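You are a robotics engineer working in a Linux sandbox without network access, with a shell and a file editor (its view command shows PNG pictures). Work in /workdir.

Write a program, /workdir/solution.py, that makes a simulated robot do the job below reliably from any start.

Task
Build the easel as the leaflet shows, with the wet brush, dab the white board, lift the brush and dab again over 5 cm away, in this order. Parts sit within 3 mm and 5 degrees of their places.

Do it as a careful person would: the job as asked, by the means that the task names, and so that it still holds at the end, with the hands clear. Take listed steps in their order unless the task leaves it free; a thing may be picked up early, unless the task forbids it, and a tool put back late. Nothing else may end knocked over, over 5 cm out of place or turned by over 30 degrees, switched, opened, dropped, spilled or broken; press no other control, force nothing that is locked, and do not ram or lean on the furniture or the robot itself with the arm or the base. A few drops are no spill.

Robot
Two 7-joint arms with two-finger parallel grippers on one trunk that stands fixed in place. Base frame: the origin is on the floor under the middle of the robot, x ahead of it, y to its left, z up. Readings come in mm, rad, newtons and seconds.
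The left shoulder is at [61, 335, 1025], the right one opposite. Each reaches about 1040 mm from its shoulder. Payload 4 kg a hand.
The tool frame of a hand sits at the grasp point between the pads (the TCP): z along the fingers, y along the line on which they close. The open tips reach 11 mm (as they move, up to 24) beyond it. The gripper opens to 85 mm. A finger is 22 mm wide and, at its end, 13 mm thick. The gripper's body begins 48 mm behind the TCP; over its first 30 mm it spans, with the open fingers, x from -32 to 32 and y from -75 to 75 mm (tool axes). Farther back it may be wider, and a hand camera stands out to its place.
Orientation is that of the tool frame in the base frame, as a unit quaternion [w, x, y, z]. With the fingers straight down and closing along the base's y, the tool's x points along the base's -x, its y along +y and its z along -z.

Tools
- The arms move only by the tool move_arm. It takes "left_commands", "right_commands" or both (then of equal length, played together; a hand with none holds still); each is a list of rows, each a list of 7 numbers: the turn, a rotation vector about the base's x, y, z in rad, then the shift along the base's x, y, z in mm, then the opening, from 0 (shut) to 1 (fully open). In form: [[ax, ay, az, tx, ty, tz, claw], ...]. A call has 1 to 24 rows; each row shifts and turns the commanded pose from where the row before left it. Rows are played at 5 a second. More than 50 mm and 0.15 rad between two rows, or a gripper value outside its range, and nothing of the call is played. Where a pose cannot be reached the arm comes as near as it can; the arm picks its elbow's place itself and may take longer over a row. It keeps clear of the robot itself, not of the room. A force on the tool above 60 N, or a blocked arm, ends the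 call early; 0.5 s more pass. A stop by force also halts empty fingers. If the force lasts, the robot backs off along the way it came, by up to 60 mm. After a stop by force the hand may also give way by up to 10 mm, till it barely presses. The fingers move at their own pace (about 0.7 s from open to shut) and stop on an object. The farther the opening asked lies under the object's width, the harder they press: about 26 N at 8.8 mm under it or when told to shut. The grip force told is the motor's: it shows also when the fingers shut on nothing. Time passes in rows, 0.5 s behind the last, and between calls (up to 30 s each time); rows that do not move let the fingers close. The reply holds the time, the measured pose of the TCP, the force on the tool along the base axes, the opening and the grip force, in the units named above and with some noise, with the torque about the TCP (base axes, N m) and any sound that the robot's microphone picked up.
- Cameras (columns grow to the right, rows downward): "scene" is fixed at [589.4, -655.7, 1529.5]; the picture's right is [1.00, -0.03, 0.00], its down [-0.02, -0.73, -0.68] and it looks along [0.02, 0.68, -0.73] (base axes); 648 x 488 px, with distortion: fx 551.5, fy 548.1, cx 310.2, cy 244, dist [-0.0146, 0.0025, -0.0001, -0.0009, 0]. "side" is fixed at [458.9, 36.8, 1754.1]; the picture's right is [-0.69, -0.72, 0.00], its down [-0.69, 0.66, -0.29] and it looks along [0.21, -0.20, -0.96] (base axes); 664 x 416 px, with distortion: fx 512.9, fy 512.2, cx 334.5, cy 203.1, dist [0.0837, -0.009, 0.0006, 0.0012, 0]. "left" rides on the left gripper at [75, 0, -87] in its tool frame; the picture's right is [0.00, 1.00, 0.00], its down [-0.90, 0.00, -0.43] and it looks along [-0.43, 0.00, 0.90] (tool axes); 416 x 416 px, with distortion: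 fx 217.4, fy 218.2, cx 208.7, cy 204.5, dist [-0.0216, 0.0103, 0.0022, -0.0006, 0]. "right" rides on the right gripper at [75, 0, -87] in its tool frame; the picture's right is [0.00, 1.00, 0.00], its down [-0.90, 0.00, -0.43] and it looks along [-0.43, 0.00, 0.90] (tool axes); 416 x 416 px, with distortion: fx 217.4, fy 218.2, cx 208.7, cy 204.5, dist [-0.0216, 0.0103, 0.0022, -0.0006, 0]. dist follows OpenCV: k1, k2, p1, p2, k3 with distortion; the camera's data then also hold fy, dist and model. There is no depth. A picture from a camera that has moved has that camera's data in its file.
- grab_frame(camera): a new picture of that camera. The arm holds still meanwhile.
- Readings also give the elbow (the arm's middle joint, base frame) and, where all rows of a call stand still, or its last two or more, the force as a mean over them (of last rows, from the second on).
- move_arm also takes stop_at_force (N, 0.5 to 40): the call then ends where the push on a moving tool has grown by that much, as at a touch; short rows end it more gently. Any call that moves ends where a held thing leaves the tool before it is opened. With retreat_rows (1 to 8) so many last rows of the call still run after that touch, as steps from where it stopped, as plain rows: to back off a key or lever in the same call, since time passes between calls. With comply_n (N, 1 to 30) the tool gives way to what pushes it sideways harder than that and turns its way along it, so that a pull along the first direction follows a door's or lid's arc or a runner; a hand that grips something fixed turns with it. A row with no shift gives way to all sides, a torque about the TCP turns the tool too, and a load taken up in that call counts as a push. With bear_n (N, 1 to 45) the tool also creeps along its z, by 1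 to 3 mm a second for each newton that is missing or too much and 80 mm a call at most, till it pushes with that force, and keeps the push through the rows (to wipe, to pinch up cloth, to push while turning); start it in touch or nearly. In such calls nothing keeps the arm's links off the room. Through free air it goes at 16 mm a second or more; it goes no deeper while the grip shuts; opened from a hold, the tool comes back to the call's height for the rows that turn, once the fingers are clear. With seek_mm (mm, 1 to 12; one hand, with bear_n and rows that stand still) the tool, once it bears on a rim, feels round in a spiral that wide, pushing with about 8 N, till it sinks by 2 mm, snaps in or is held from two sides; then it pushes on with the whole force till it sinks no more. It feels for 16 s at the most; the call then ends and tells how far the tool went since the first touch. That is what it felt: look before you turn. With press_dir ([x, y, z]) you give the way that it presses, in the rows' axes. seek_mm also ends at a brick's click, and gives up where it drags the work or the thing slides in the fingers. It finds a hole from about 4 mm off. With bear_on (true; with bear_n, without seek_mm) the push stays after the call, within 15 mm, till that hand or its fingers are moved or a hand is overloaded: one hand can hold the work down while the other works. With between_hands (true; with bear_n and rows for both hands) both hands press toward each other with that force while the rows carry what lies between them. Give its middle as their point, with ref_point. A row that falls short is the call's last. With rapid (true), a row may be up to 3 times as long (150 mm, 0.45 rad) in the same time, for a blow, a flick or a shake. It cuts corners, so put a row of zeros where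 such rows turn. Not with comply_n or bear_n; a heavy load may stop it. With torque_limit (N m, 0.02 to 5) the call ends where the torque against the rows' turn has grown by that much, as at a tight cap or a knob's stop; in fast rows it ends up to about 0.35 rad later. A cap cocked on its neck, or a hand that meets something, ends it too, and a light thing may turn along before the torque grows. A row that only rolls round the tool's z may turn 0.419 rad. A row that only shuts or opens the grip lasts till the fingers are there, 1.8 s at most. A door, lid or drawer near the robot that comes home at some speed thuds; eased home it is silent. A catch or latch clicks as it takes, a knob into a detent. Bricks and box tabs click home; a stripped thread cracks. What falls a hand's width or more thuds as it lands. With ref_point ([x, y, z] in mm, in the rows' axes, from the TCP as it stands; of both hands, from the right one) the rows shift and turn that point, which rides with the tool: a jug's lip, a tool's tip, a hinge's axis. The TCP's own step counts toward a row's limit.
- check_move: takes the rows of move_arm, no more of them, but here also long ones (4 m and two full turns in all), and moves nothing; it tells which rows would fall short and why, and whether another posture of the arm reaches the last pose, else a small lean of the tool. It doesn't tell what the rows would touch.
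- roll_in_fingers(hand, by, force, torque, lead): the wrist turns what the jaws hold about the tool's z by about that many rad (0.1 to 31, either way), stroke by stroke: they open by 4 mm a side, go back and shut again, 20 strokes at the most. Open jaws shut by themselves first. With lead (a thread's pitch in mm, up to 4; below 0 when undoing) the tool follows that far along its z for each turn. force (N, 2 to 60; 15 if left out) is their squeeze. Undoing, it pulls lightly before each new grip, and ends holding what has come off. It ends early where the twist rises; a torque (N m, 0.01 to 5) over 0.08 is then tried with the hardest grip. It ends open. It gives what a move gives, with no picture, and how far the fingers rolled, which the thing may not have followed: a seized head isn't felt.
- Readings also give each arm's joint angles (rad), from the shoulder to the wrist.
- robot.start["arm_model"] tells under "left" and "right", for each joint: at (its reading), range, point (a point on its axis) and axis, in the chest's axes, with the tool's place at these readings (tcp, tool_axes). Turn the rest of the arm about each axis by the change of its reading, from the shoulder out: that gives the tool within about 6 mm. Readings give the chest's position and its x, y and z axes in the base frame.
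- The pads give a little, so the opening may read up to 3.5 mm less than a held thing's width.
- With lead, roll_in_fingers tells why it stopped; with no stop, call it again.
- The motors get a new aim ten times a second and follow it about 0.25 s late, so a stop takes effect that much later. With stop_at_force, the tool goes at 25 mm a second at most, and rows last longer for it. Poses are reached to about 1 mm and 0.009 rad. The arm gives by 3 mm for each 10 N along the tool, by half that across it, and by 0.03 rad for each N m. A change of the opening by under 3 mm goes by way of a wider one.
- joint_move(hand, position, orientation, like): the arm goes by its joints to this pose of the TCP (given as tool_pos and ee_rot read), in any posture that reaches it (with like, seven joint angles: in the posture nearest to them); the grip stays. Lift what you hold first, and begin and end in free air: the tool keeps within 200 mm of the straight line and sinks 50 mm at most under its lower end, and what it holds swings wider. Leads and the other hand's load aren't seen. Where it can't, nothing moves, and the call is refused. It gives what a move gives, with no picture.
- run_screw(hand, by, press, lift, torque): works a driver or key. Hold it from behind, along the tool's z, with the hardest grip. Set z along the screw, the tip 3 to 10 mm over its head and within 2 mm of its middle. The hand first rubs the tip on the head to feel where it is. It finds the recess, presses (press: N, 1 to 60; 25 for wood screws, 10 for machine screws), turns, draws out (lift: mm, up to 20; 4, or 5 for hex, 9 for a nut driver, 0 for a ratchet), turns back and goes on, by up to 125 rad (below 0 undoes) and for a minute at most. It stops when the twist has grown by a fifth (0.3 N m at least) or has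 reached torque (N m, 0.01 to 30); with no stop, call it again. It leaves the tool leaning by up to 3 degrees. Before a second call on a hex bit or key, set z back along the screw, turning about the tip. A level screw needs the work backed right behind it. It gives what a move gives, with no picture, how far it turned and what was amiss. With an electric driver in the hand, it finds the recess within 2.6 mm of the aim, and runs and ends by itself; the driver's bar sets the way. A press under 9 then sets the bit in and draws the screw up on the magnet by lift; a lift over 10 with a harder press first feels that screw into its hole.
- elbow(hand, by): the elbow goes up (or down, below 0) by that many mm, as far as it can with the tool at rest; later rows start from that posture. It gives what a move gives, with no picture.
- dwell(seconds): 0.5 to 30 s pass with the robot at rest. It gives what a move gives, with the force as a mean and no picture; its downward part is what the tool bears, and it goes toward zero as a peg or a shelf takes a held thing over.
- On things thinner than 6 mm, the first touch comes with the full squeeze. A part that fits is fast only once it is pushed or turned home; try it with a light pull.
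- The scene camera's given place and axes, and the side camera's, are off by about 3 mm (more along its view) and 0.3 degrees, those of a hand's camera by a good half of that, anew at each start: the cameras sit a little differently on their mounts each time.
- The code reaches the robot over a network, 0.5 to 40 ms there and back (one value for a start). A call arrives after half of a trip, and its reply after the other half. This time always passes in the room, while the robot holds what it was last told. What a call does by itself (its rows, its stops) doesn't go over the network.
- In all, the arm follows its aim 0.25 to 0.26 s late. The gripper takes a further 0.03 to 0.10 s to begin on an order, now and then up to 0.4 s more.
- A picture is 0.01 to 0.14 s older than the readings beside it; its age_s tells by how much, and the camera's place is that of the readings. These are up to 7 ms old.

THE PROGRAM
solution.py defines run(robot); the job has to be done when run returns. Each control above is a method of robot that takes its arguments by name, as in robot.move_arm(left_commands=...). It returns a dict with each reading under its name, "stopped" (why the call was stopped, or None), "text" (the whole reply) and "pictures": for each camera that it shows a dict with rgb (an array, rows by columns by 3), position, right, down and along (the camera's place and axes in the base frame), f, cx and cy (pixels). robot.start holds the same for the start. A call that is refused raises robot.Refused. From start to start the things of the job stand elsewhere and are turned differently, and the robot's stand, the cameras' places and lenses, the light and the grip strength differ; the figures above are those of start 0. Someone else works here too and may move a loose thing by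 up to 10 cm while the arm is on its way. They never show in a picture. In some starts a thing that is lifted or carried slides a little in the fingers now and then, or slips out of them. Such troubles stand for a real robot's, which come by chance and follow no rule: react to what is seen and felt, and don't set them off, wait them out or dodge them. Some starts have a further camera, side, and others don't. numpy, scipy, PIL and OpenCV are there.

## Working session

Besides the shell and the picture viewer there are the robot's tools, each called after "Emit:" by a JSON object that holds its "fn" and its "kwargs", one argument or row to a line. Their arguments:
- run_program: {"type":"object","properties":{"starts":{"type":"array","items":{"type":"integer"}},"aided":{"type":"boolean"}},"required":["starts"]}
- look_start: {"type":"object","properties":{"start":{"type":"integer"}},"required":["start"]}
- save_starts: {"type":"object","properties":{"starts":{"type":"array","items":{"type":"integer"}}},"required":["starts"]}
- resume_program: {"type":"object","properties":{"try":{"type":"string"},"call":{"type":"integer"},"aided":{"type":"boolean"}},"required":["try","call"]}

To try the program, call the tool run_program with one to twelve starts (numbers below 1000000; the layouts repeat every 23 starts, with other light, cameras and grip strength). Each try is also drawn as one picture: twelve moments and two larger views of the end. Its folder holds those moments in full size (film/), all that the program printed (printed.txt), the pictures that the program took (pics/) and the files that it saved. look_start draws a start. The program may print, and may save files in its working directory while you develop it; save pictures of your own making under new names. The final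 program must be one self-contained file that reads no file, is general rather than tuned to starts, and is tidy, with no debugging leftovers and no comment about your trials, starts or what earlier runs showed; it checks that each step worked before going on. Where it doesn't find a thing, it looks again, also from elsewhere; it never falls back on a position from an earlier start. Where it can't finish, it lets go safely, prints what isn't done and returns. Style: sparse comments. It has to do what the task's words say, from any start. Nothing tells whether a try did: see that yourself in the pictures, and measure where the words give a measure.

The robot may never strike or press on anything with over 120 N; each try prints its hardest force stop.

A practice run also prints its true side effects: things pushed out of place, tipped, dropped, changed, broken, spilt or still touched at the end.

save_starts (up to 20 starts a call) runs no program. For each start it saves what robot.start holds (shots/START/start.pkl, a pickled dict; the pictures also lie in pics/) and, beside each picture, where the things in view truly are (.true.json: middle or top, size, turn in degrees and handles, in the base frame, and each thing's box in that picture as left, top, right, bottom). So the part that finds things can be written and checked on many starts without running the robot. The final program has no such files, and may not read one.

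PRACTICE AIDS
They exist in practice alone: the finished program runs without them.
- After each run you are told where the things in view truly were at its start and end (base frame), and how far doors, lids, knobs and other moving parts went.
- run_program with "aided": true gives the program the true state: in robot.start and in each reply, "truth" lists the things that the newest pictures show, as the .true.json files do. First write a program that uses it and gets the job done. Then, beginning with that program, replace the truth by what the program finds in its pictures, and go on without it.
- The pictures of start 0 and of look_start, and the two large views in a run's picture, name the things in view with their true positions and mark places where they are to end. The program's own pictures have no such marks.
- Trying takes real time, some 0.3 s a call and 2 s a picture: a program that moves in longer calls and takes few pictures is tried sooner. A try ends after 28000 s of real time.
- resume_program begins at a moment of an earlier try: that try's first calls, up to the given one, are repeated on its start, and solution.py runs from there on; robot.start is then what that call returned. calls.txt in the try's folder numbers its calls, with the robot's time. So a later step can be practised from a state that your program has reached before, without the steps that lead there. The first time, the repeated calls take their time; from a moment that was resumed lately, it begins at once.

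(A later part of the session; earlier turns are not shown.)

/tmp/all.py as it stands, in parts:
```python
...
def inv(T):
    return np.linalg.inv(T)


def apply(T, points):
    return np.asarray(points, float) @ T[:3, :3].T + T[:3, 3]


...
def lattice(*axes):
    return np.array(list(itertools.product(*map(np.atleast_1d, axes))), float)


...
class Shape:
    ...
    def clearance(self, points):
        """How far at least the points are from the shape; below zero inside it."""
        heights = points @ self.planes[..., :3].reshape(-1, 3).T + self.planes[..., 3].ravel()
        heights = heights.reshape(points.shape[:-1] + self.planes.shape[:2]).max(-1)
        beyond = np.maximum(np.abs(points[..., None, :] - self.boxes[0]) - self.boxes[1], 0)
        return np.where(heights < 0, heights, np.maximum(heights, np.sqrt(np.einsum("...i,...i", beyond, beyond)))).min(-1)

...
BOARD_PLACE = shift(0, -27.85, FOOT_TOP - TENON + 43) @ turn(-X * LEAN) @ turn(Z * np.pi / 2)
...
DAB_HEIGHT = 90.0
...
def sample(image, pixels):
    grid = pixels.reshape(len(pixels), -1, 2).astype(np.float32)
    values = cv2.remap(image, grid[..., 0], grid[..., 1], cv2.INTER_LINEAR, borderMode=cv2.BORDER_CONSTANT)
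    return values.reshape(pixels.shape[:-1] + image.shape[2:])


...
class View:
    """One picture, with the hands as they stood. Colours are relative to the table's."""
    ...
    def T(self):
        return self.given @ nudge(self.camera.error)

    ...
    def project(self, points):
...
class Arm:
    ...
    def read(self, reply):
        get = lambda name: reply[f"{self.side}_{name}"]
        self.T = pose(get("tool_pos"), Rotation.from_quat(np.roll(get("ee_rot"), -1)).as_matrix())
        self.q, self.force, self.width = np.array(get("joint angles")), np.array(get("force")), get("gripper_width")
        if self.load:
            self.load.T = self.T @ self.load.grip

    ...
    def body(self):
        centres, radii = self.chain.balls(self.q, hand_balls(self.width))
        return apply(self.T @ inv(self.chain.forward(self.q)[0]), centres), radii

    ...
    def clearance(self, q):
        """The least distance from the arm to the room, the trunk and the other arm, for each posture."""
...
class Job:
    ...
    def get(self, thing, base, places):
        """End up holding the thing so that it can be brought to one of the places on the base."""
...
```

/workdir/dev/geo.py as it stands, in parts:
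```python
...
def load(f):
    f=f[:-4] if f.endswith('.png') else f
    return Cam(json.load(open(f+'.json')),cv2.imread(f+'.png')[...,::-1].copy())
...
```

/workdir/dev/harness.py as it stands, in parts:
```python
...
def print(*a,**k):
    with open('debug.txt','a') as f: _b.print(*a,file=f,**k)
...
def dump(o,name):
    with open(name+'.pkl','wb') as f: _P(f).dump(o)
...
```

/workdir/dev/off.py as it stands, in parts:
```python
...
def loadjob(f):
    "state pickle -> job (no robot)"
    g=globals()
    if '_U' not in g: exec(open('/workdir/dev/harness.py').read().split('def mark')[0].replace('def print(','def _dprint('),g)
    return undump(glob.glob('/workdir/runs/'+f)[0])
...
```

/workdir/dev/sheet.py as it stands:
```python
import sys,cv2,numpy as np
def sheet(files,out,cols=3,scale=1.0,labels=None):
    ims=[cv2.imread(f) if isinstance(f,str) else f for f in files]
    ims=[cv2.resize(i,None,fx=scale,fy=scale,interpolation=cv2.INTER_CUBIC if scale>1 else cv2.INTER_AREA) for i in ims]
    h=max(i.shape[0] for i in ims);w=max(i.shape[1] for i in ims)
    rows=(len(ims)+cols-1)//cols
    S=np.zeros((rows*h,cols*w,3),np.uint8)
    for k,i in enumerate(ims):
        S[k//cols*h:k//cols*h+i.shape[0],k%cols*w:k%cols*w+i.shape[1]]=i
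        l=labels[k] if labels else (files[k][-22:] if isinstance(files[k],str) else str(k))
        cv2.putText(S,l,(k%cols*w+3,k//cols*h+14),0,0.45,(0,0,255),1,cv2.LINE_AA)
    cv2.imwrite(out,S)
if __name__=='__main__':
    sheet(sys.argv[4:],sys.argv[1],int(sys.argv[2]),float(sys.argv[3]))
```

View /workdir/out/p.png

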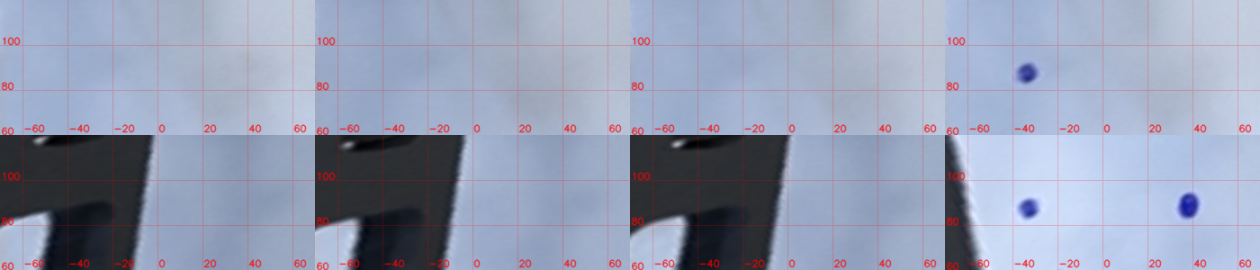

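```bash
cd /workdir; cat > /tmp/hb.py <<'E'
exec(open('/workdir/dev/off.py').read())
import re
for d in sorted(glob.glob('/workdir/runs/04[012]*')):
    log=pickle.load(open(d+'/log.pkl','rb'));txt=open(d+'/debug.txt').read()
    marks=dict(re.findall(r'== (\w+) call (\d+)',txt));o=[]
    if 'board' not in marks: continue
    job=loadjob(os.path.basename(d)+'/state_board.pkl');w=job.world;worst={}
    for i,(c,k,r) in enumerate(log):
        if i>int(marks['board'])+1 and 'left_tool_pos' in r and c!='grab_frame':
            for a in w.arms:
                if a.side+'_commands' not in k: continue
                a.read(r);c_,rad=a.body();dd=np.min([t.shape.clearance(apply(inv(t.T),c_))-rad for t in job.easel[1:]],0)
                ph='dab' if k.get('stop_at_force')==2 else next((n for n in('d0','d1','back','check') if n in marks and i<=int(marks[n])),'end')
                worst[ph]=min(worst.get(ph,(999,)),(round(dd.min()),int(dd.argmin()),i))
    print(d[-2:],re.findall(r'hold brush (\w+ \d+ \S+)',txt),worst)
print(list(enumerate(lattice((108, 90, 75, 60), (1, -1), (-8, 18)).tolist())))
E
python /tmp/hb.py
```

```text
23 ['right 42 0.4'] {'d0': (25, 46, 343), 'dab': (67, 41, 362), 'd1': (76, 41, 368), 'back': (27, 46, 377), 'check': (90, 2, 394)}
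24 ['right 42 0.5'] {'d0': (10, 45, 275), 'dab': (69, 40, 314), 'd1': (78, 40, 313), 'back': (11, 47, 336), 'check': (89, 2, 347)}
27 ['right 42 0.5'] {'d0': (56, 47, 309), 'dab': (73, 40, 351), 'd1': (82, 40, 343), 'back': (51, 47, 374), 'check': (89, 2, 386)}
29 ['right 42 0.6'] {'d0': (32, 47, 207), 'dab': (70, 41, 232), 'd1': (77, 40, 231), 'back': (32, 47, 246), 'check': (91, 2, 255)}
32 ['right 42 0.4'] {'d0': (18, 46, 273), 'dab': (69, 41, 286), 'd1': (78, 41, 292), 'end': (-11, 46, 346)}
33 ['right 10 1.4'] {'d0': (16, 42, 289), 'dab': (6, 42, 297), 'd1': (39, 42, 303), 'back': (28, 44, 313), 'check': (84, 2, 327)}
34 ['right 42 0.3'] {'d0': (50, 46, 277), 'dab': (69, 41, 298), 'd1': (78, 41, 297), 'back': (44, 46, 306), 'check': (90, 2, 322)}
35 ['right 42 0.5'] {'d0': (8, 44, 315), 'dab': (70, 41, 339), 'd1': (79, 41, 338), 'end': (-43, 36, 369)}
37 ['right 27 0.9'] {'d0': (7, 46, 292), 'dab': (60, 42, 307), 'd1': (83, 0, 313), 'back': (16, 30, 327), 'check': (84, 2, 339)}
39 ['right 26 0.9'] {'d0': (7, 44, 247), 'dab': (38, 41, 268), 'd1': (46, 41, 267), 'back': (12, 44, 272), 'check': (98, 2, 296)}
42 ['right 42 0.4'] {'d0': (25, 46, 302), 'dab': (73, 41, 313), 'd1': (81, 41, 319), 'back': (25, 46, 328), 'check': (85, 2, 346)}
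43 ['right 15 2.4'] {'d0': (-11, 42, 351), 'dab': (-23, 42, 359), 'd1': (-11, 42, 373), 'back': (8, 44, 397), 'check': (87, 2, 415)}
44 ['right 42 0.5'] {'d0': (26, 44, 269), 'dab': (72, 41, 286), 'd1': (80, 41, 292), 'back': (18, 46, 307), 'check': (90, 2, 317)}
45 ['right 26 0.9'] {'d0': (18, 44, 664), 'dab': (35, 42, 892), 'end': (47, 42, 840)}
48 ['right 26 0.8'] {'d0': (21, 44, 341), 'dab': (42, 42, 365), 'd1': (48, 42, 364), 'back': (15, 44, 379), 'check': (91, 2, 391)}
49 ['right 26 0.9'] {'d0': (33, 44, 232), 'dab': (40, 42, 257), 'd1': (48, 42, 256), 'back': (35, 44, 271), 'check': (91, 2, 281)}
51 ['right 26 0.9'] {'d0': (19, 44, 229), 'dab': (39, 41, 253), 'd1': (46, 41, 252), 'back': (14, 44, 267), 'check': (91, 2, 276)}
55 ['right 42 0.4'] {'d0': (20, 46, 306), 'dab': (70, 41, 326), 'd1': (77, 41, 332), 'back': (22, 46, 346), 'check': (98, 3, 354)}
58 ['right 42 0.5'] {'d0': (14, 44, 294), 'dab': (64, 41, 323), 'd1': (73, 41, 322), 'back': (16, 44, 337), 'check': (98, 3, 345)}
46 ['right 42 0.4'] {'d0': (33, 46, 241), 'dab': (67, 40, 260), 'd1': (76, 40, 259), 'back': (31, 46, 269), 'check': (90, 2, 287)}
47 ['right 42 0.6'] {'d0': (17, 44, 283), 'dab': (66, 41, 304), 'd1': (74, 41, 311), 'back': (20, 44, 327), 'check': (90, 2, 341)}
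50 ['right 42 0.6'] {'d0': (37, 26, 239), 'dab': (65, 41, 251), 'd1': (72, 41, 250), 'back': (28, 30, 254), 'check': (89, 2, 274)}
52 ['right 42 0.6'] {'d0': (30, 47, 214), 'dab': (65, 41, 238), 'd1': (73, 41, 237), 'back': (21, 28, 241), 'check': (89, 2, 262)}
53 ['right 26 0.9'] {'d0': (37, 44, 293), 'dab': (45, 42, 312), 'd1': (53, 42, 318), 'back': (31, 47, 327), 'check': (89, 2, 344)}
54 ['right 10 1.4'] {'d0': (19, 42, 316), 'dab': (11, 42, 317), 'd1': (19, 42, 324), 'back': (31, 44, 335), 'check': (84, 3, 349)}
56 ['right 10 1.4'] {'d0': (16, 42, 293), 'dab': (10, 42, 294), 'd1': (42, 42, 300), 'back': (29, 44, 310), 'check': (83, 2, 326)}
57 ['right 42 0.3'] {'d0': (46, 46, 238), 'dab': (69, 41, 251), 'd1': (75, 41, 258), 'back': (21, 26, 262), 'check': (91, 2, 287)}
59 ['right 10 1.3'] {'d0': (16, 42, 302), 'dab': (8, 42, 303), 'd1': (16, 42, 309), 'back': (30, 44, 314), 'check': (90, 2, 337)}
61 ['right 26 0.8'] {'d0': (8, 46, 344), 'dab': (40, 42, 356), 'd1': (48, 42, 362), 'back': (5, 44, 376), 'check': (85, 3, 387)}
64 ['right 42 0.5'] {'d0': (29, 47, 302), 'dab': (71, 41, 322), 'd1': (78, 41, 329), 'back': (25, 47, 345), 'check': (90, 2, 357)}
68 ['right 42 0.5'] {'d0': (7, 46, 242), 'dab': (71, 41, 254), 'd1': (78, 41, 261), 'back': (6, 46, 271), 'check': (98, 2, 286)}
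[(0, [108.0, 1.0, -8.0]), (1, [108.0, 1.0, 18.0]), (2, [108.0, -1.0, -8.0]), (3, [108.0, -1.0, 18.0]), (4, [90.0, 1.0, -8.0]), (5, [90.0, 1.0, 18.0]), (6, [90.0, -1.0, -8.0]), (7, [90.0, -1.0, 18.0]), (8, [75.0, 1.0, -8.0]), (9, [75.0, 1.0, 18.0]), (10, [75.0, -1.0, -8.0]), (11, [75.0, -1.0, 18.0]), (12, [60.0, 1.0, -8.0]), (13, [60.0, 1.0, 18.0]), (14, [60.0, -1.0, -8.0]), (15, [60.0, -1.0, 18.0])]
```

```bash
cd /workdir; cat > /tmp/marks.py <<'E'
exec(open('/workdir/dev/off.py').read())
import re
S=[]
for d in sorted(glob.glob('/workdir/runs/04[012]*')):
    run=os.path.basename(d);txt=open(d+'/debug.txt').read();marks=dict(re.findall(r'== (\w+) call (\d+)',txt))
    if 'board' not in marks: continue
    job=loadjob(run+'/state_board.pkl');w=job.world;log=pickle.load(open(d+'/log.pkl','rb'))
    dabs=[i for i,(c,k,r) in enumerate(log) if i>int(marks['board']) and k.get('stop_at_force')==2][:6]
    for n,i in enumerate(dabs):
      across=-35 if 'd0' not in marks or i<=int(marks['d0']) else 35
      side=next(iter(log[i+2][2].get('pictures',{})),None)
      if side is None: continue
      before=max(j for j in range(i-8,i) if log[j][0]=='grab_frame' and side in log[j][2]['pictures'])
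      for j,tag in((before,'b'),(i+2,'a')):
        r=log[j][2]
        for a in w.arms: a.read(r)
        v=View(r['pictures'][side],w.cameras[side],w);steps=np.arange(-20,20.1,.5);P=apply(job.foot.T@BOARD_PLACE,lattice(-2.3,across+steps,DAB_HEIGHT+steps));px=v.project(P)
        S.append((run[-2:],n,tag,sample(v.rgb,px).reshape(81,81,3),sample(v.free,px).reshape(81,81),sample(np.float32(r['pictures'][side]['rgb']),px).reshape(81,81,3)))
pickle.dump(S,open('/tmp/marks.pkl','wb'))
ims=[]
for run,n,tag,rgb,free,raw in S:
    if tag=='a':
        im=np.uint8(raw.transpose(1,0,2)[::-1,:,::-1]).copy();cv2.putText(im,f'{run}.{n}',(1,10),0,.35,(0,0,255));ims.append(im)
while len(ims)%15: ims.append(ims[0]*0)
cv2.imwrite('/workdir/out/p.png',np.vstack([np.hstack(ims[i:i+15]) for i in range(0,len(ims),15)]))
E
python /tmp/marks.py
```

```text
Traceback (most recent call last):
  File "/tmp/marks.py", line 16, in <module>
    for a in w.arms: a.read(r)
                     ~~~~~~^^^
  File "/tmp/all.py", line 736, in read
    self.T = pose(get("tool_pos"), Rotation.from_quat(np.roll(get("ee_rot"), -1)).as_matrix())
                  ~~~^^^^^^^^^^^^
  File "/tmp/all.py", line 735, in <lambda>
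    get = lambda name: reply[f"{self.side}_{name}"]
                       ~~~~~^^^^^^^^^^^^^^^^^^^^^^^
KeyError: 'left_tool_pos'
```

View /workdir/out/p.png

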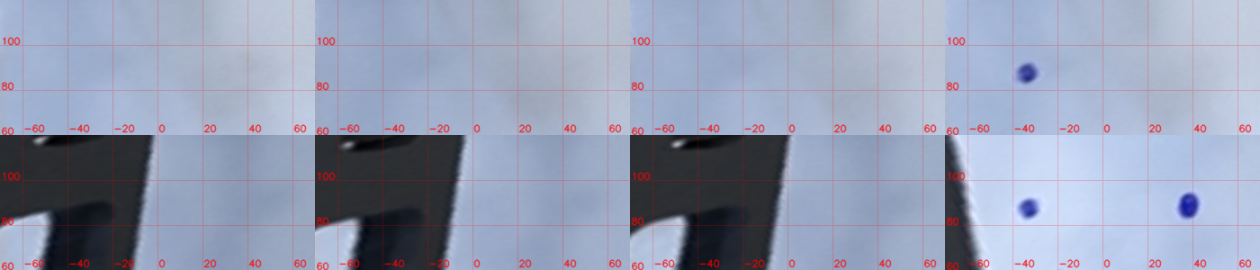

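```bash
cd /workdir; ls; ls dev; wc -l src/*.py; cat src/a_head.py src/b_shapes.py
```

```text
__pycache__
dev
out
pics
runs
shots
solution.py
src
start0
all.sh
base.py
carry.py
d1.py
drop.py
ev.py
fake.py
fin.py
final.py
final_v1.py
full.py
geo.py
harness.py
lint.py
loads.py
loads2.py
loads3.py
ls.py
mk.sh
off.py
p.sh
path.py
pic.py
plan.py
plan1.py
q.sh
remeasure.py
replay.py
sheet.py
spy.py
sub.py
t1.py
vt.py
   116 src/a_head.py
   259 src/b_shapes.py
   216 src/c_sight.py
   132 src/d_arm.py
   262 src/e_drive.py
   219 src/f_world.py
    94 src/f_x_slide.py
   196 src/g_job.py
   625 src/h_hands.py
  2119 total
"""Build the easel from the leaflet, then dab its board twice with the wet brush.

Things are found by fitting their shapes to the pictures; every move is tried on a model
of the arms and the table first. Units are mm and rad, and poses are 4 x 4 matrices.
"""
import itertools
from collections import namedtuple
from contextlib import suppress
from functools import partial

import cv2
import numpy as np
from scipy.ndimage import distance_transform_edt, grey_erosion, uniform_filter1d
from scipy.spatial import ConvexHull
from scipy.spatial.distance import cdist
from scipy.spatial.transform import Rotation

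X, Y, Z = np.eye(3)
DEG = np.pi / 180


class Trouble(Exception):
    """A step did not work out."""


class NoWay(Trouble):
    """An arm cannot get where it was asked to; it has not moved."""


class Slipped(Trouble):
    """A held thing has left the fingers of an arm."""

    def __init__(self, arm, thing):
        super().__init__(f"the {thing.name} slipped out of the fingers")
        self.arm, self.thing = arm, thing


# ---------------------------------------------------------------- poses

def unit(v):
    v = np.asarray(v, float)
    return v / np.maximum(np.linalg.norm(v, axis=-1, keepdims=True), 1e-9)


def wrap(angle):
    return (angle + np.pi) % (2 * np.pi) - np.pi


def pose(place=(0, 0, 0), axes=None):
    T = np.eye(4)
    T[:3, 3] = place
    if axes is not None:
        T[:3, :3] = axes
    return T


def shift(*v):
    return pose(np.ravel(v))


def turn(vector, about=(0, 0, 0)):
    R = Rotation.from_rotvec(vector).as_matrix()
    return pose(about - R @ about, R)


def flat(x, y, z, yaw):
    return shift(x, y, z) @ turn(Z * yaw)


def inv(T):
    return np.linalg.inv(T)


def apply(T, points):
    return np.asarray(points, float) @ T[:3, :3].T + T[:3, 3]


def yaw_of(T):
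    return np.arctan2(T[1, 0], T[0, 0])


def rotvec(R):
    sine = (R[..., (2, 0, 1), (1, 2, 0)] - R[..., (1, 2, 0), (2, 0, 1)]) / 2
    angle = np.arctan2(np.linalg.norm(sine, axis=-1), (np.trace(R, axis1=-2, axis2=-1) - 1) / 2)
    if angle.max(initial=0) > 3.1:
        return Rotation.from_matrix(R.reshape(-1, 3, 3)).as_rotvec().reshape(R.shape[:-1])
    return sine / np.sinc(angle / np.pi)[..., None]


def gap(A, B):
    """Turn and shift, along the base's axes, that take A to B."""
    spin = rotvec(B[..., :3, :3] @ np.swapaxes(A[..., :3, :3], -1, -2))
    return np.concatenate([spin, B[..., :3, 3] - A[..., :3, 3]], -1)


def distance(A, B):
    d = gap(A, B)
    return np.linalg.norm(d[3:]), np.linalg.norm(d[:3])


def line(A, B, step=20.0, swing=0.08):
    d = gap(A, B)
    n = int(max(1, np.ceil(np.linalg.norm(d[3:]) / step), np.ceil(np.linalg.norm(d[:3]) / swing)))
    return [pose(A[:3, 3] + d[3:] * t, turn(d[:3] * t)[:3, :3] @ A[:3, :3])
            for t in np.arange(1, n + 1) / n]


def tool(place, along, closing):
    z = unit(along)
    y = unit(closing - z * np.dot(closing, z))
    return pose(place, np.array([np.cross(y, z), y, z]).T)


def heading(azimuth, dip=0.0):
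    return np.array([np.cos(azimuth) * np.cos(dip), np.sin(azimuth) * np.cos(dip), -np.sin(dip)])


# ---------------------------------------------------------------- shapes

def lattice(*axes):
    return np.array(list(itertools.product(*map(np.atleast_1d, axes))), float)


def box(x0, x1, y0, y1, z0, z1):
    return lattice((x0, x1), (y0, y1), (z0, z1))


def fence(x, y, z):
    return np.vstack([lattice((-x, x), np.linspace(-y, y, 6)[1:-1], z), lattice(np.linspace(-x, x, 6)[1:-1], (-y, y), z)])


def plate(outline, thickness):
    """A convex (y, z) outline, given a thickness along x."""
    return np.array([(x, y, z) for x in (-thickness / 2, thickness / 2) for y, z in outline], float)


def rod(y0, r0, y1, r1):
    return np.array([(r * np.cos(a), y, r * np.sin(a)) for y, r in ((y0, r0), (y1, r1)) for a in np.arange(12) * np.pi / 6])


def frame(x0, x1, y0, y1, z):
    return np.array([(x0, y0, z), (x1, y0, z), (x1, y1, z), (x0, y1, z)], float)


def along_edge(a, b, spacing=3.0):
    n = max(1, int(np.linalg.norm(b - a) / spacing))
    return [np.r_[a + (b - a) * (i + 0.5) / n, unit(b - a)] for i in range(n)]


class Shape:
    """Convex solids and how they look.

    A tint is a mix of colours that drops across the outline, or across a loop drawn on the shape.
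    A probe is a set of points, the shade expected there and a weight.
    """

    def __init__(self, tint, solids, probes, loop_tint=None, loops=()):
        self.corners, self.probes = np.vstack(solids), probes
        self.trust = 0.2 if tint == DULL else 1.0
        self.shade = probes[0][1]
        self.white = self.shade == WHITE
        faces, edges = [], []
        for corners in solids:
            planes = ConvexHull(corners).equations
            planes = planes[np.unique(planes.round(3) + 0.0, axis=0, return_index=True)[1]]
            faces.append(planes)
            on = np.abs(corners @ planes[:, :3].T + planes[:, 3]) < 1e-3
            for i, j in itertools.combinations(range(len(planes)), 2):
                ends = corners[on[:, i] & on[:, j]]
                if len(ends) > 1:
                    a = ends[np.linalg.norm(ends - ends[0], axis=1).argmax()]
                    b = ends[np.linalg.norm(ends - a, axis=1).argmax()]
                    edges += [np.r_[e, planes[i, :3], planes[j, :3]] for e in along_edge(a, b)]
        most = max(map(len, faces))
        self.planes = np.array([f[np.arange(most) % len(f)] for f in faces])
        low, high = (np.array([end(corners, 0) for corners in solids]) for end in (np.min, np.max))
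        self.boxes = (low + high) / 2, (high - low) / 2
        edges = np.array(edges)
        cells = np.unique(np.floor(edges[:, :3] / 9), axis=0, return_index=True)[1]
        self.balls = np.c_[edges[cells, :3], np.full(len(cells), 3.0)]
        drawn = [np.r_[e, np.zeros(6), loop_tint] for loop in loops for a, b in zip(loop, np.roll(loop, -1, 0))
                 for e in along_edge(a, b)]
        self.edges = np.array(drawn + [np.r_[e, tint] for e in edges if tint])
        self.centre = (self.corners.min(0) + self.corners.max(0)) / 2
        self.radius = np.linalg.norm(self.corners - self.centre, axis=1).max()

    def apart(self, A, B):
        """The farthest that a corner moves from one pose to the other."""
        return np.linalg.norm(apply(A, self.corners) - apply(B, self.corners), axis=1).max()

    def clearance(self, points):
        """How far at least the points are from the shape; below zero inside it."""
        heights = points @ self.planes[..., :3].reshape(-1, 3).T + self.planes[..., 3].ravel()
        heights = heights.reshape(points.shape[:-1] + self.planes.shape[:2]).max(-1)
        beyond = np.maximum(np.abs(points[..., None, :] - self.boxes[0]) - self.boxes[1], 0)
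        return np.where(heights < 0, heights, np.maximum(heights, np.sqrt(np.einsum("...i,...i", beyond, beyond)))).min(-1)

    def depth(self, origin, rays):
        """How many ray lengths from the origin each ray first meets the shape."""
        height = self.planes[..., :3] @ origin + self.planes[..., 3]
        slope = np.tensordot(rays, self.planes[..., :3], (1, 2)) + 1e-12
        t = -height / slope
        enter = np.where(slope < 0, t, -np.inf).max(-1)
        leave = np.where(slope > 0, t, np.inf).min(-1)
        return np.where((enter < leave) & (enter > 0), enter, np.inf).min(-1)


WHITE, DARK, BROWN, BLUE, TABLE = range(5)
COOL, BRIGHT, DIM, DULL = (-0.9, 0, 1.0), (0, 0.3, 0.4), (-0.9, -0.25, 0.4), (1.2, -1.2, -0.9)

# The foot's front, with the label, and a cheek's hook lie toward their own -y.
FOOT_TOP, SLOT_X, TENON, LEAN = 18.0, 45.0, 12.0, 15 * DEG
FOOT = Shape(None, [box(-75, 75, -65, 65, 0, FOOT_TOP)],
             [(fence(68, 58, FOOT_TOP), WHITE, 1), (lattice((-25, 0, 25), (-30, 0, 30), FOOT_TOP), WHITE, 0.5),
              (lattice((-66, 66), (-56, 56), 21), WHITE, -0.3), (lattice((-45, 45), (-15, 0, 15), FOOT_TOP), WHITE, -0.3),
              (fence(86, 76, 9), WHITE, -1)],
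             BRIGHT, [frame(-75, 75, -65, 65, FOOT_TOP)]
             + [frame(x - 3, x + 3, -24.5, 24.5, FOOT_TOP)[::-1] for x in (-SLOT_X, SLOT_X)])
CHEEK_POINTS = [(-24, 0), (24, 0), (24, 12), (-24, 12), (-43, 12), (45, 12), (45, 82), (33, 82), (33, 72),
                (27.5, 72), (27.5, 80.5), (26, 82), (5.7, 82), (19.7, 162), (7.6, 162), (-25, 42.2), (-30.7, 43.8),
                (-27, 58.4), (-29.3, 63.8), (-38.9, 63.8), (-12.7, 60.2), (-16.7, 20.2), (32.1, 20.2),
                (-4.1, 64), (37, 64), (37, 26.5)]
CHEEK_PIECES = [(0, 1, 2, 3), (4, 5, 22, 21), (5, 6, 7, 8, 24, 25), (22, 5, 25, 23, 20), (23, 24, 8, 9),
                (23, 9, 10, 11, 12), (20, 23, 12, 13, 14, 15), (4, 21, 20, 15), (4, 15, 16), (4, 16, 17, 18, 19)]
CHEEK = Shape(COOL, [plate([CHEEK_POINTS[i] for i in piece], 5) for piece in CHEEK_PIECES],
              [(np.array([(0, -32, 24), (0, -34, 48), (0, -10, 72), (0, 18, 72), (0, 40, 72), (0, -2, 96), (0, 4, 120),
                          (0, 10, 144)]), WHITE, 1), (np.array([(0, -26, 120), (0, 32, 120), (0, -18, 144)]), WHITE, -0.3)])
BAR = Shape(DIM, [box(-2.5, 2.5, -62, 62, 10, 30)]
            + [box(-2.5, 2.5, a, b, 0, 10) for a, b in ((-62, -48), (-42, 42), (48, 62))],
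            [(lattice(0, np.linspace(-56, 56, 8), 26), DARK, 1)], (0, 0.6, 0.8), [frame(-2.5, 2.5, -62, 62, 30)])
BOARD = Shape(COOL, [box(-2, 2, -76, 76, 0, 203)],
              [(np.vstack([lattice(0, (-68, 68), (14, 34, 54, 110, 190)), lattice(0, (-40, 0, 40), 54)]), WHITE, 1.5),
               (lattice(0, (-85, 85), (14, 34, 54)), WHITE, -0.7)])
TRAY = Shape(DULL, [box(-60, 60, -70, 70, 0, 18)], [(fence(53, 63, 18), BROWN, 1), (fence(72, 82, 9), BROWN, -0.5)])
BLOCK = Shape(DULL, [box(-35, 35, -55, 55, 0, 50)],
              [(lattice((-29, -8), (-48, 0, 48), (15, 45)), BROWN, 1.5), (lattice(-55, (-50, 0, 50), 15), TABLE, 0.5)])
TIP = 90.0
BRUSH_RADII = [(-90, 0.6), (-84, 2.6), (-40, 4.7), (15, 6), (42, 5.7), (80, 3.8), (TIP, 1)]
BRUSH = Shape(DIM, [rod(*a, *b) for a, b in zip(BRUSH_RADII, BRUSH_RADII[1:])],
              [(lattice(0, np.arange(-72, 40, 12), 0), DARK, 1), (lattice(0, (70, 76, 82), 0), BLUE, 0.5),
               (lattice((-13, 13), (-72, -20, 20, 76), 0), DARK, -0.7), (lattice((-13, 13), 76, 0), BLUE, -0.5)])
REST = Shape(DULL, [box(-22, 22, -50, 50, 0, 6)]
             + [box(x - 4, x + 4, y - 4, y + 4, 6, 30) for x in (-11.5, 11.5) for y in (-42, 42)],
             [(lattice((-16, 16), (-42, -14, 14, 42), 6), BROWN, 0.7), (fence(36, 62, 0), TABLE, 0.3)])

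# Places in the foot's frame, and the brush's on its rest. The bar's and the board's own x is their normal.
CHEEK_PLACES = [shift(x, 0, FOOT_TOP - TENON) for x in (SLOT_X, -SLOT_X)]
BAR_PLACES = [flat(0, 30.25, FOOT_TOP - TENON + 62, yaw) for yaw in (np.pi / 2, -np.pi / 2)]
BOARD_PLACE = shift(0, -27.85, FOOT_TOP - TENON + 43) @ turn(-X * LEAN) @ turn(Z * np.pi / 2)
BRUSH_PLACE = shift(Z * 28)
DAB_HEIGHT = 90.0


def dab_pose(across, off, azimuth, dip):
    """The brush in the foot's frame, with its tip that far off the board's face."""
    spot = apply(BOARD_PLACE, (-2 - off, across, DAB_HEIGHT))
    return shift(spot) @ turn(Z * azimuth * DEG) @ turn(-X * dip * DEG) @ shift(-Y * TIP)


# A hold: the thing's pose in the tool frame, the width between the pads, the opening to come with,
# how unwelcome it is, how far the closing fingers turn the thing where it stands, and how far
# the fingers go on beyond the pose, feeling for the table.
Hold = namedtuple("Hold", "grip span opening cost twist press", defaults=[0.0, 0.0])


def pinch(y, z, azimuth, dip, side):
    """A grip on the two faces of a plate, at that spot and pointing that way (degrees)."""
    return inv(tool((0, y, z), heading(azimuth * DEG, dip * DEG), side * X))


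def pinches(shape, thickness):
    """Holds on a plate from all round."""
    holds, pad = [], lattice((-7, 0, 7), 0, (8, 14, 20))
    for dip, aside in lattice(np.arange(0, 360, 20), np.linspace(-0.6, 0.6, 7) * shape.radius):
        along = heading(np.pi / 2, dip * DEG)
        spots = shape.centre + np.cross(X, along) * aside + along * np.arange(-shape.radius - 25, shape.radius, 4)[:, None]
        grips = [pinch(y, z, 90, dip, 1) for _, y, z in spots]
        firm = [grip for grip in grips if np.mean(shape.clearance(apply(inv(grip), pad)) < 0) > 0.7]
        holds += [Hold(turn(Z * roll) @ grip, thickness, thickness + 14, 3 + np.linalg.norm(apply(grip, shape.centre)) / 50)
                  for grip in firm[:1] for roll in (0, np.pi)]
    return holds


def rim_holds(spots, faces=(X, -X)):
    """Holds for a thing that lies flat, each across a width: (middle, closing direction, width, cost).

    A leaning hand takes it with the corners of its pads.
    """
    return [Hold(shift(np.clip(lean / 3, -8, 8), 0, tip_reach(width) + 2) @ turn(Y * lean * DEG)
                 @ inv(tool(middle, face, side * np.array(closing))),
                 width, width + 14, cost + abs(lean) / 10, press=7)
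            for middle, closing, width, cost in spots for face in faces for side in (1, -1)
            for lean in (0, 12, -12, 24, -24, 36, -36)]


def tip_reach(width):
    return 24 - 13 * (width / 85) ** 2


def cheek_holds():
    return [Hold(shift(Z * 6) @ pinch((z - 102) / 4, z, 90, dip, side), 5, 14, abs(dip - 45) / 30 + (z - 74) / 30)
            for dip, z, side in lattice((62, 53, 44, 35), (74, 88), (1, -1))]


def bar_holds():
    return [Hold(pinch(way * off, 39, way * 90, dip, side), 5, 16, (90 - dip) / 40 + abs(off) / 40)
            for (dip, off), way, side in itertools.product(
                ((90, 0), (80, 0), (80, 12), (70, 12), (70, 22), (70, -15), (60, 22), (60, -15)), (1, -1), (1, -1))]


def board_holds():
    spots = (10, 110), (25, 100), (40, 100), (25, 150), (45, 160), (55, 195)
    return [Hold(pinch(way * 79, z, -way * 90, dip, side), 4, min(85, 22 + 3.6 * twist),
                 (twist / 11) ** 2 + abs(z - 100) / 90 * (0.3 + twist / 10), way * twist * DEG)
            for (dip, z), twist, way, side in itertools.product(spots, (0, 4, 8, 11, 14, 17, 20), (1, -1), (1, -1))]


def brush_holds():
    return [Hold(pinch(y, 7, 90, dip, side), 11, 30, abs(dip - 70) / 40 + (side > 0) + (y > 0))
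            for dip, side, y in lattice((108, 90, 75, 60), (1, -1), (-8, 18))]


# How a thing is handled: its usual holds and those for when it has fallen, how far it is lifted out,
# how deep it sinks into its place, where it may wait above, the force that ends the descent, how it is
# set off and tilted on the way in, the offsets to try if it catches, from where the other hand watches
# (degrees aside, dip, distance) and how far off it may be let go (degrees, then mm, in its own axes).
Way = namedtuple("Way", "holds other_holds lift depth hovers force entry misses watch slack")
UPRIGHT = heading(np.pi / 2, 12.5 * DEG)
CHEEK_WAY = Way(
    cheek_holds, lambda: pinches(CHEEK, 5) + rim_holds([((0, -0.2, 100), UPRIGHT, 18, 2), ((0, 4.3, 120), UPRIGHT, 16, 2.3),
                                                        ((0, 9.8, 145), UPRIGHT, 13.5, 2.6), ((0, 0, -1), Y, 48, 3),
                                                        ((0, 39, 47), Z, 70, 3)]),
    85, TENON, [(0, 0, 64), (0, 0, 45), (0, 0, 26)], 9, np.eye(4),
    [(1.4, 0), (-1.4, 0), (0, 1.4), (0, -1.4)], (55, 35, 220), (3.5, 9, 9, 3, 3, 3))
BAR_WAY = Way(
    bar_holds, lambda: pinches(BAR, 5) + rim_holds([((0, y, 15), Z, 30, 2) for y in (-28, 28)]),
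    45, 20, [(0, 10, 58), (0, 2, 44), (0, 0, 32)], 3, shift(Y * 4) @ turn(X * 3 * DEG, BAR_PLACES[0][:3, 3] + Z * 10),
    [(1.2, 0), (-1.2, 0), (0, 1), (2.2, 0), (-2.2, 0)], (25, 35, 230), (3.5, 9, 9, 3, 3, 3))
BOARD_WAY = Way(
    board_holds, lambda: pinches(BOARD, 4),
    80, 21, [(0, -14, 55), (0, -12, 40), (0, -6, 34)], 4, shift(-Y * 1.5),
    [(0, -1.5), (0, 1), (0, 0)], (5, 52, 300), (1.2, 9, 9, 4, 1.3, 3.5))
BRUSH_WAY = Way(
    brush_holds, lambda: rim_holds([((0, y, 0), X, 11, 1) for y in (-8, 18)], [-Z]),
    40, 8, [(0, 0, 40), (0, 0, 25), (0, 25, 40)], 3, np.eye(4),
    [(1.5, 0), (-1.5, 0)], (50, 30, 260), (5, 90, 5, 4, 10, 4))


class Thing:
    """A shape at a pose; while an arm holds it, the grip is its pose in the tool frame."""

    def __init__(self, name, shape, T, way=None):
        self.name, self.shape, self.T, self.way = name, shape, T, way
        self.holder = self.grip = self.home = self.place = None
        self.matches, self.lost = [], False

    def at(self, *point):
        return apply(self.T, np.ravel(point))

    def half_turns(self):
        return [self.T @ turn(axis * np.pi, self.shape.centre) for axis in (0 * X, X, Y, Z)]

    def pinched(self):
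        """Whether it is held by its two faces rather than by its rim."""
        return abs(self.grip[1, 0]) > 0.9

    def has_slid(self, grip):
        """Whether the hand is well away from where it held the thing with that grip."""
        offset, angle = distance(inv(grip), inv(self.grip))
        return offset > 12 or angle > 6 * DEG

    def move(self, T):
        self.T = T
        if self.holder:
            self.grip = inv(self.holder.T) @ T
```

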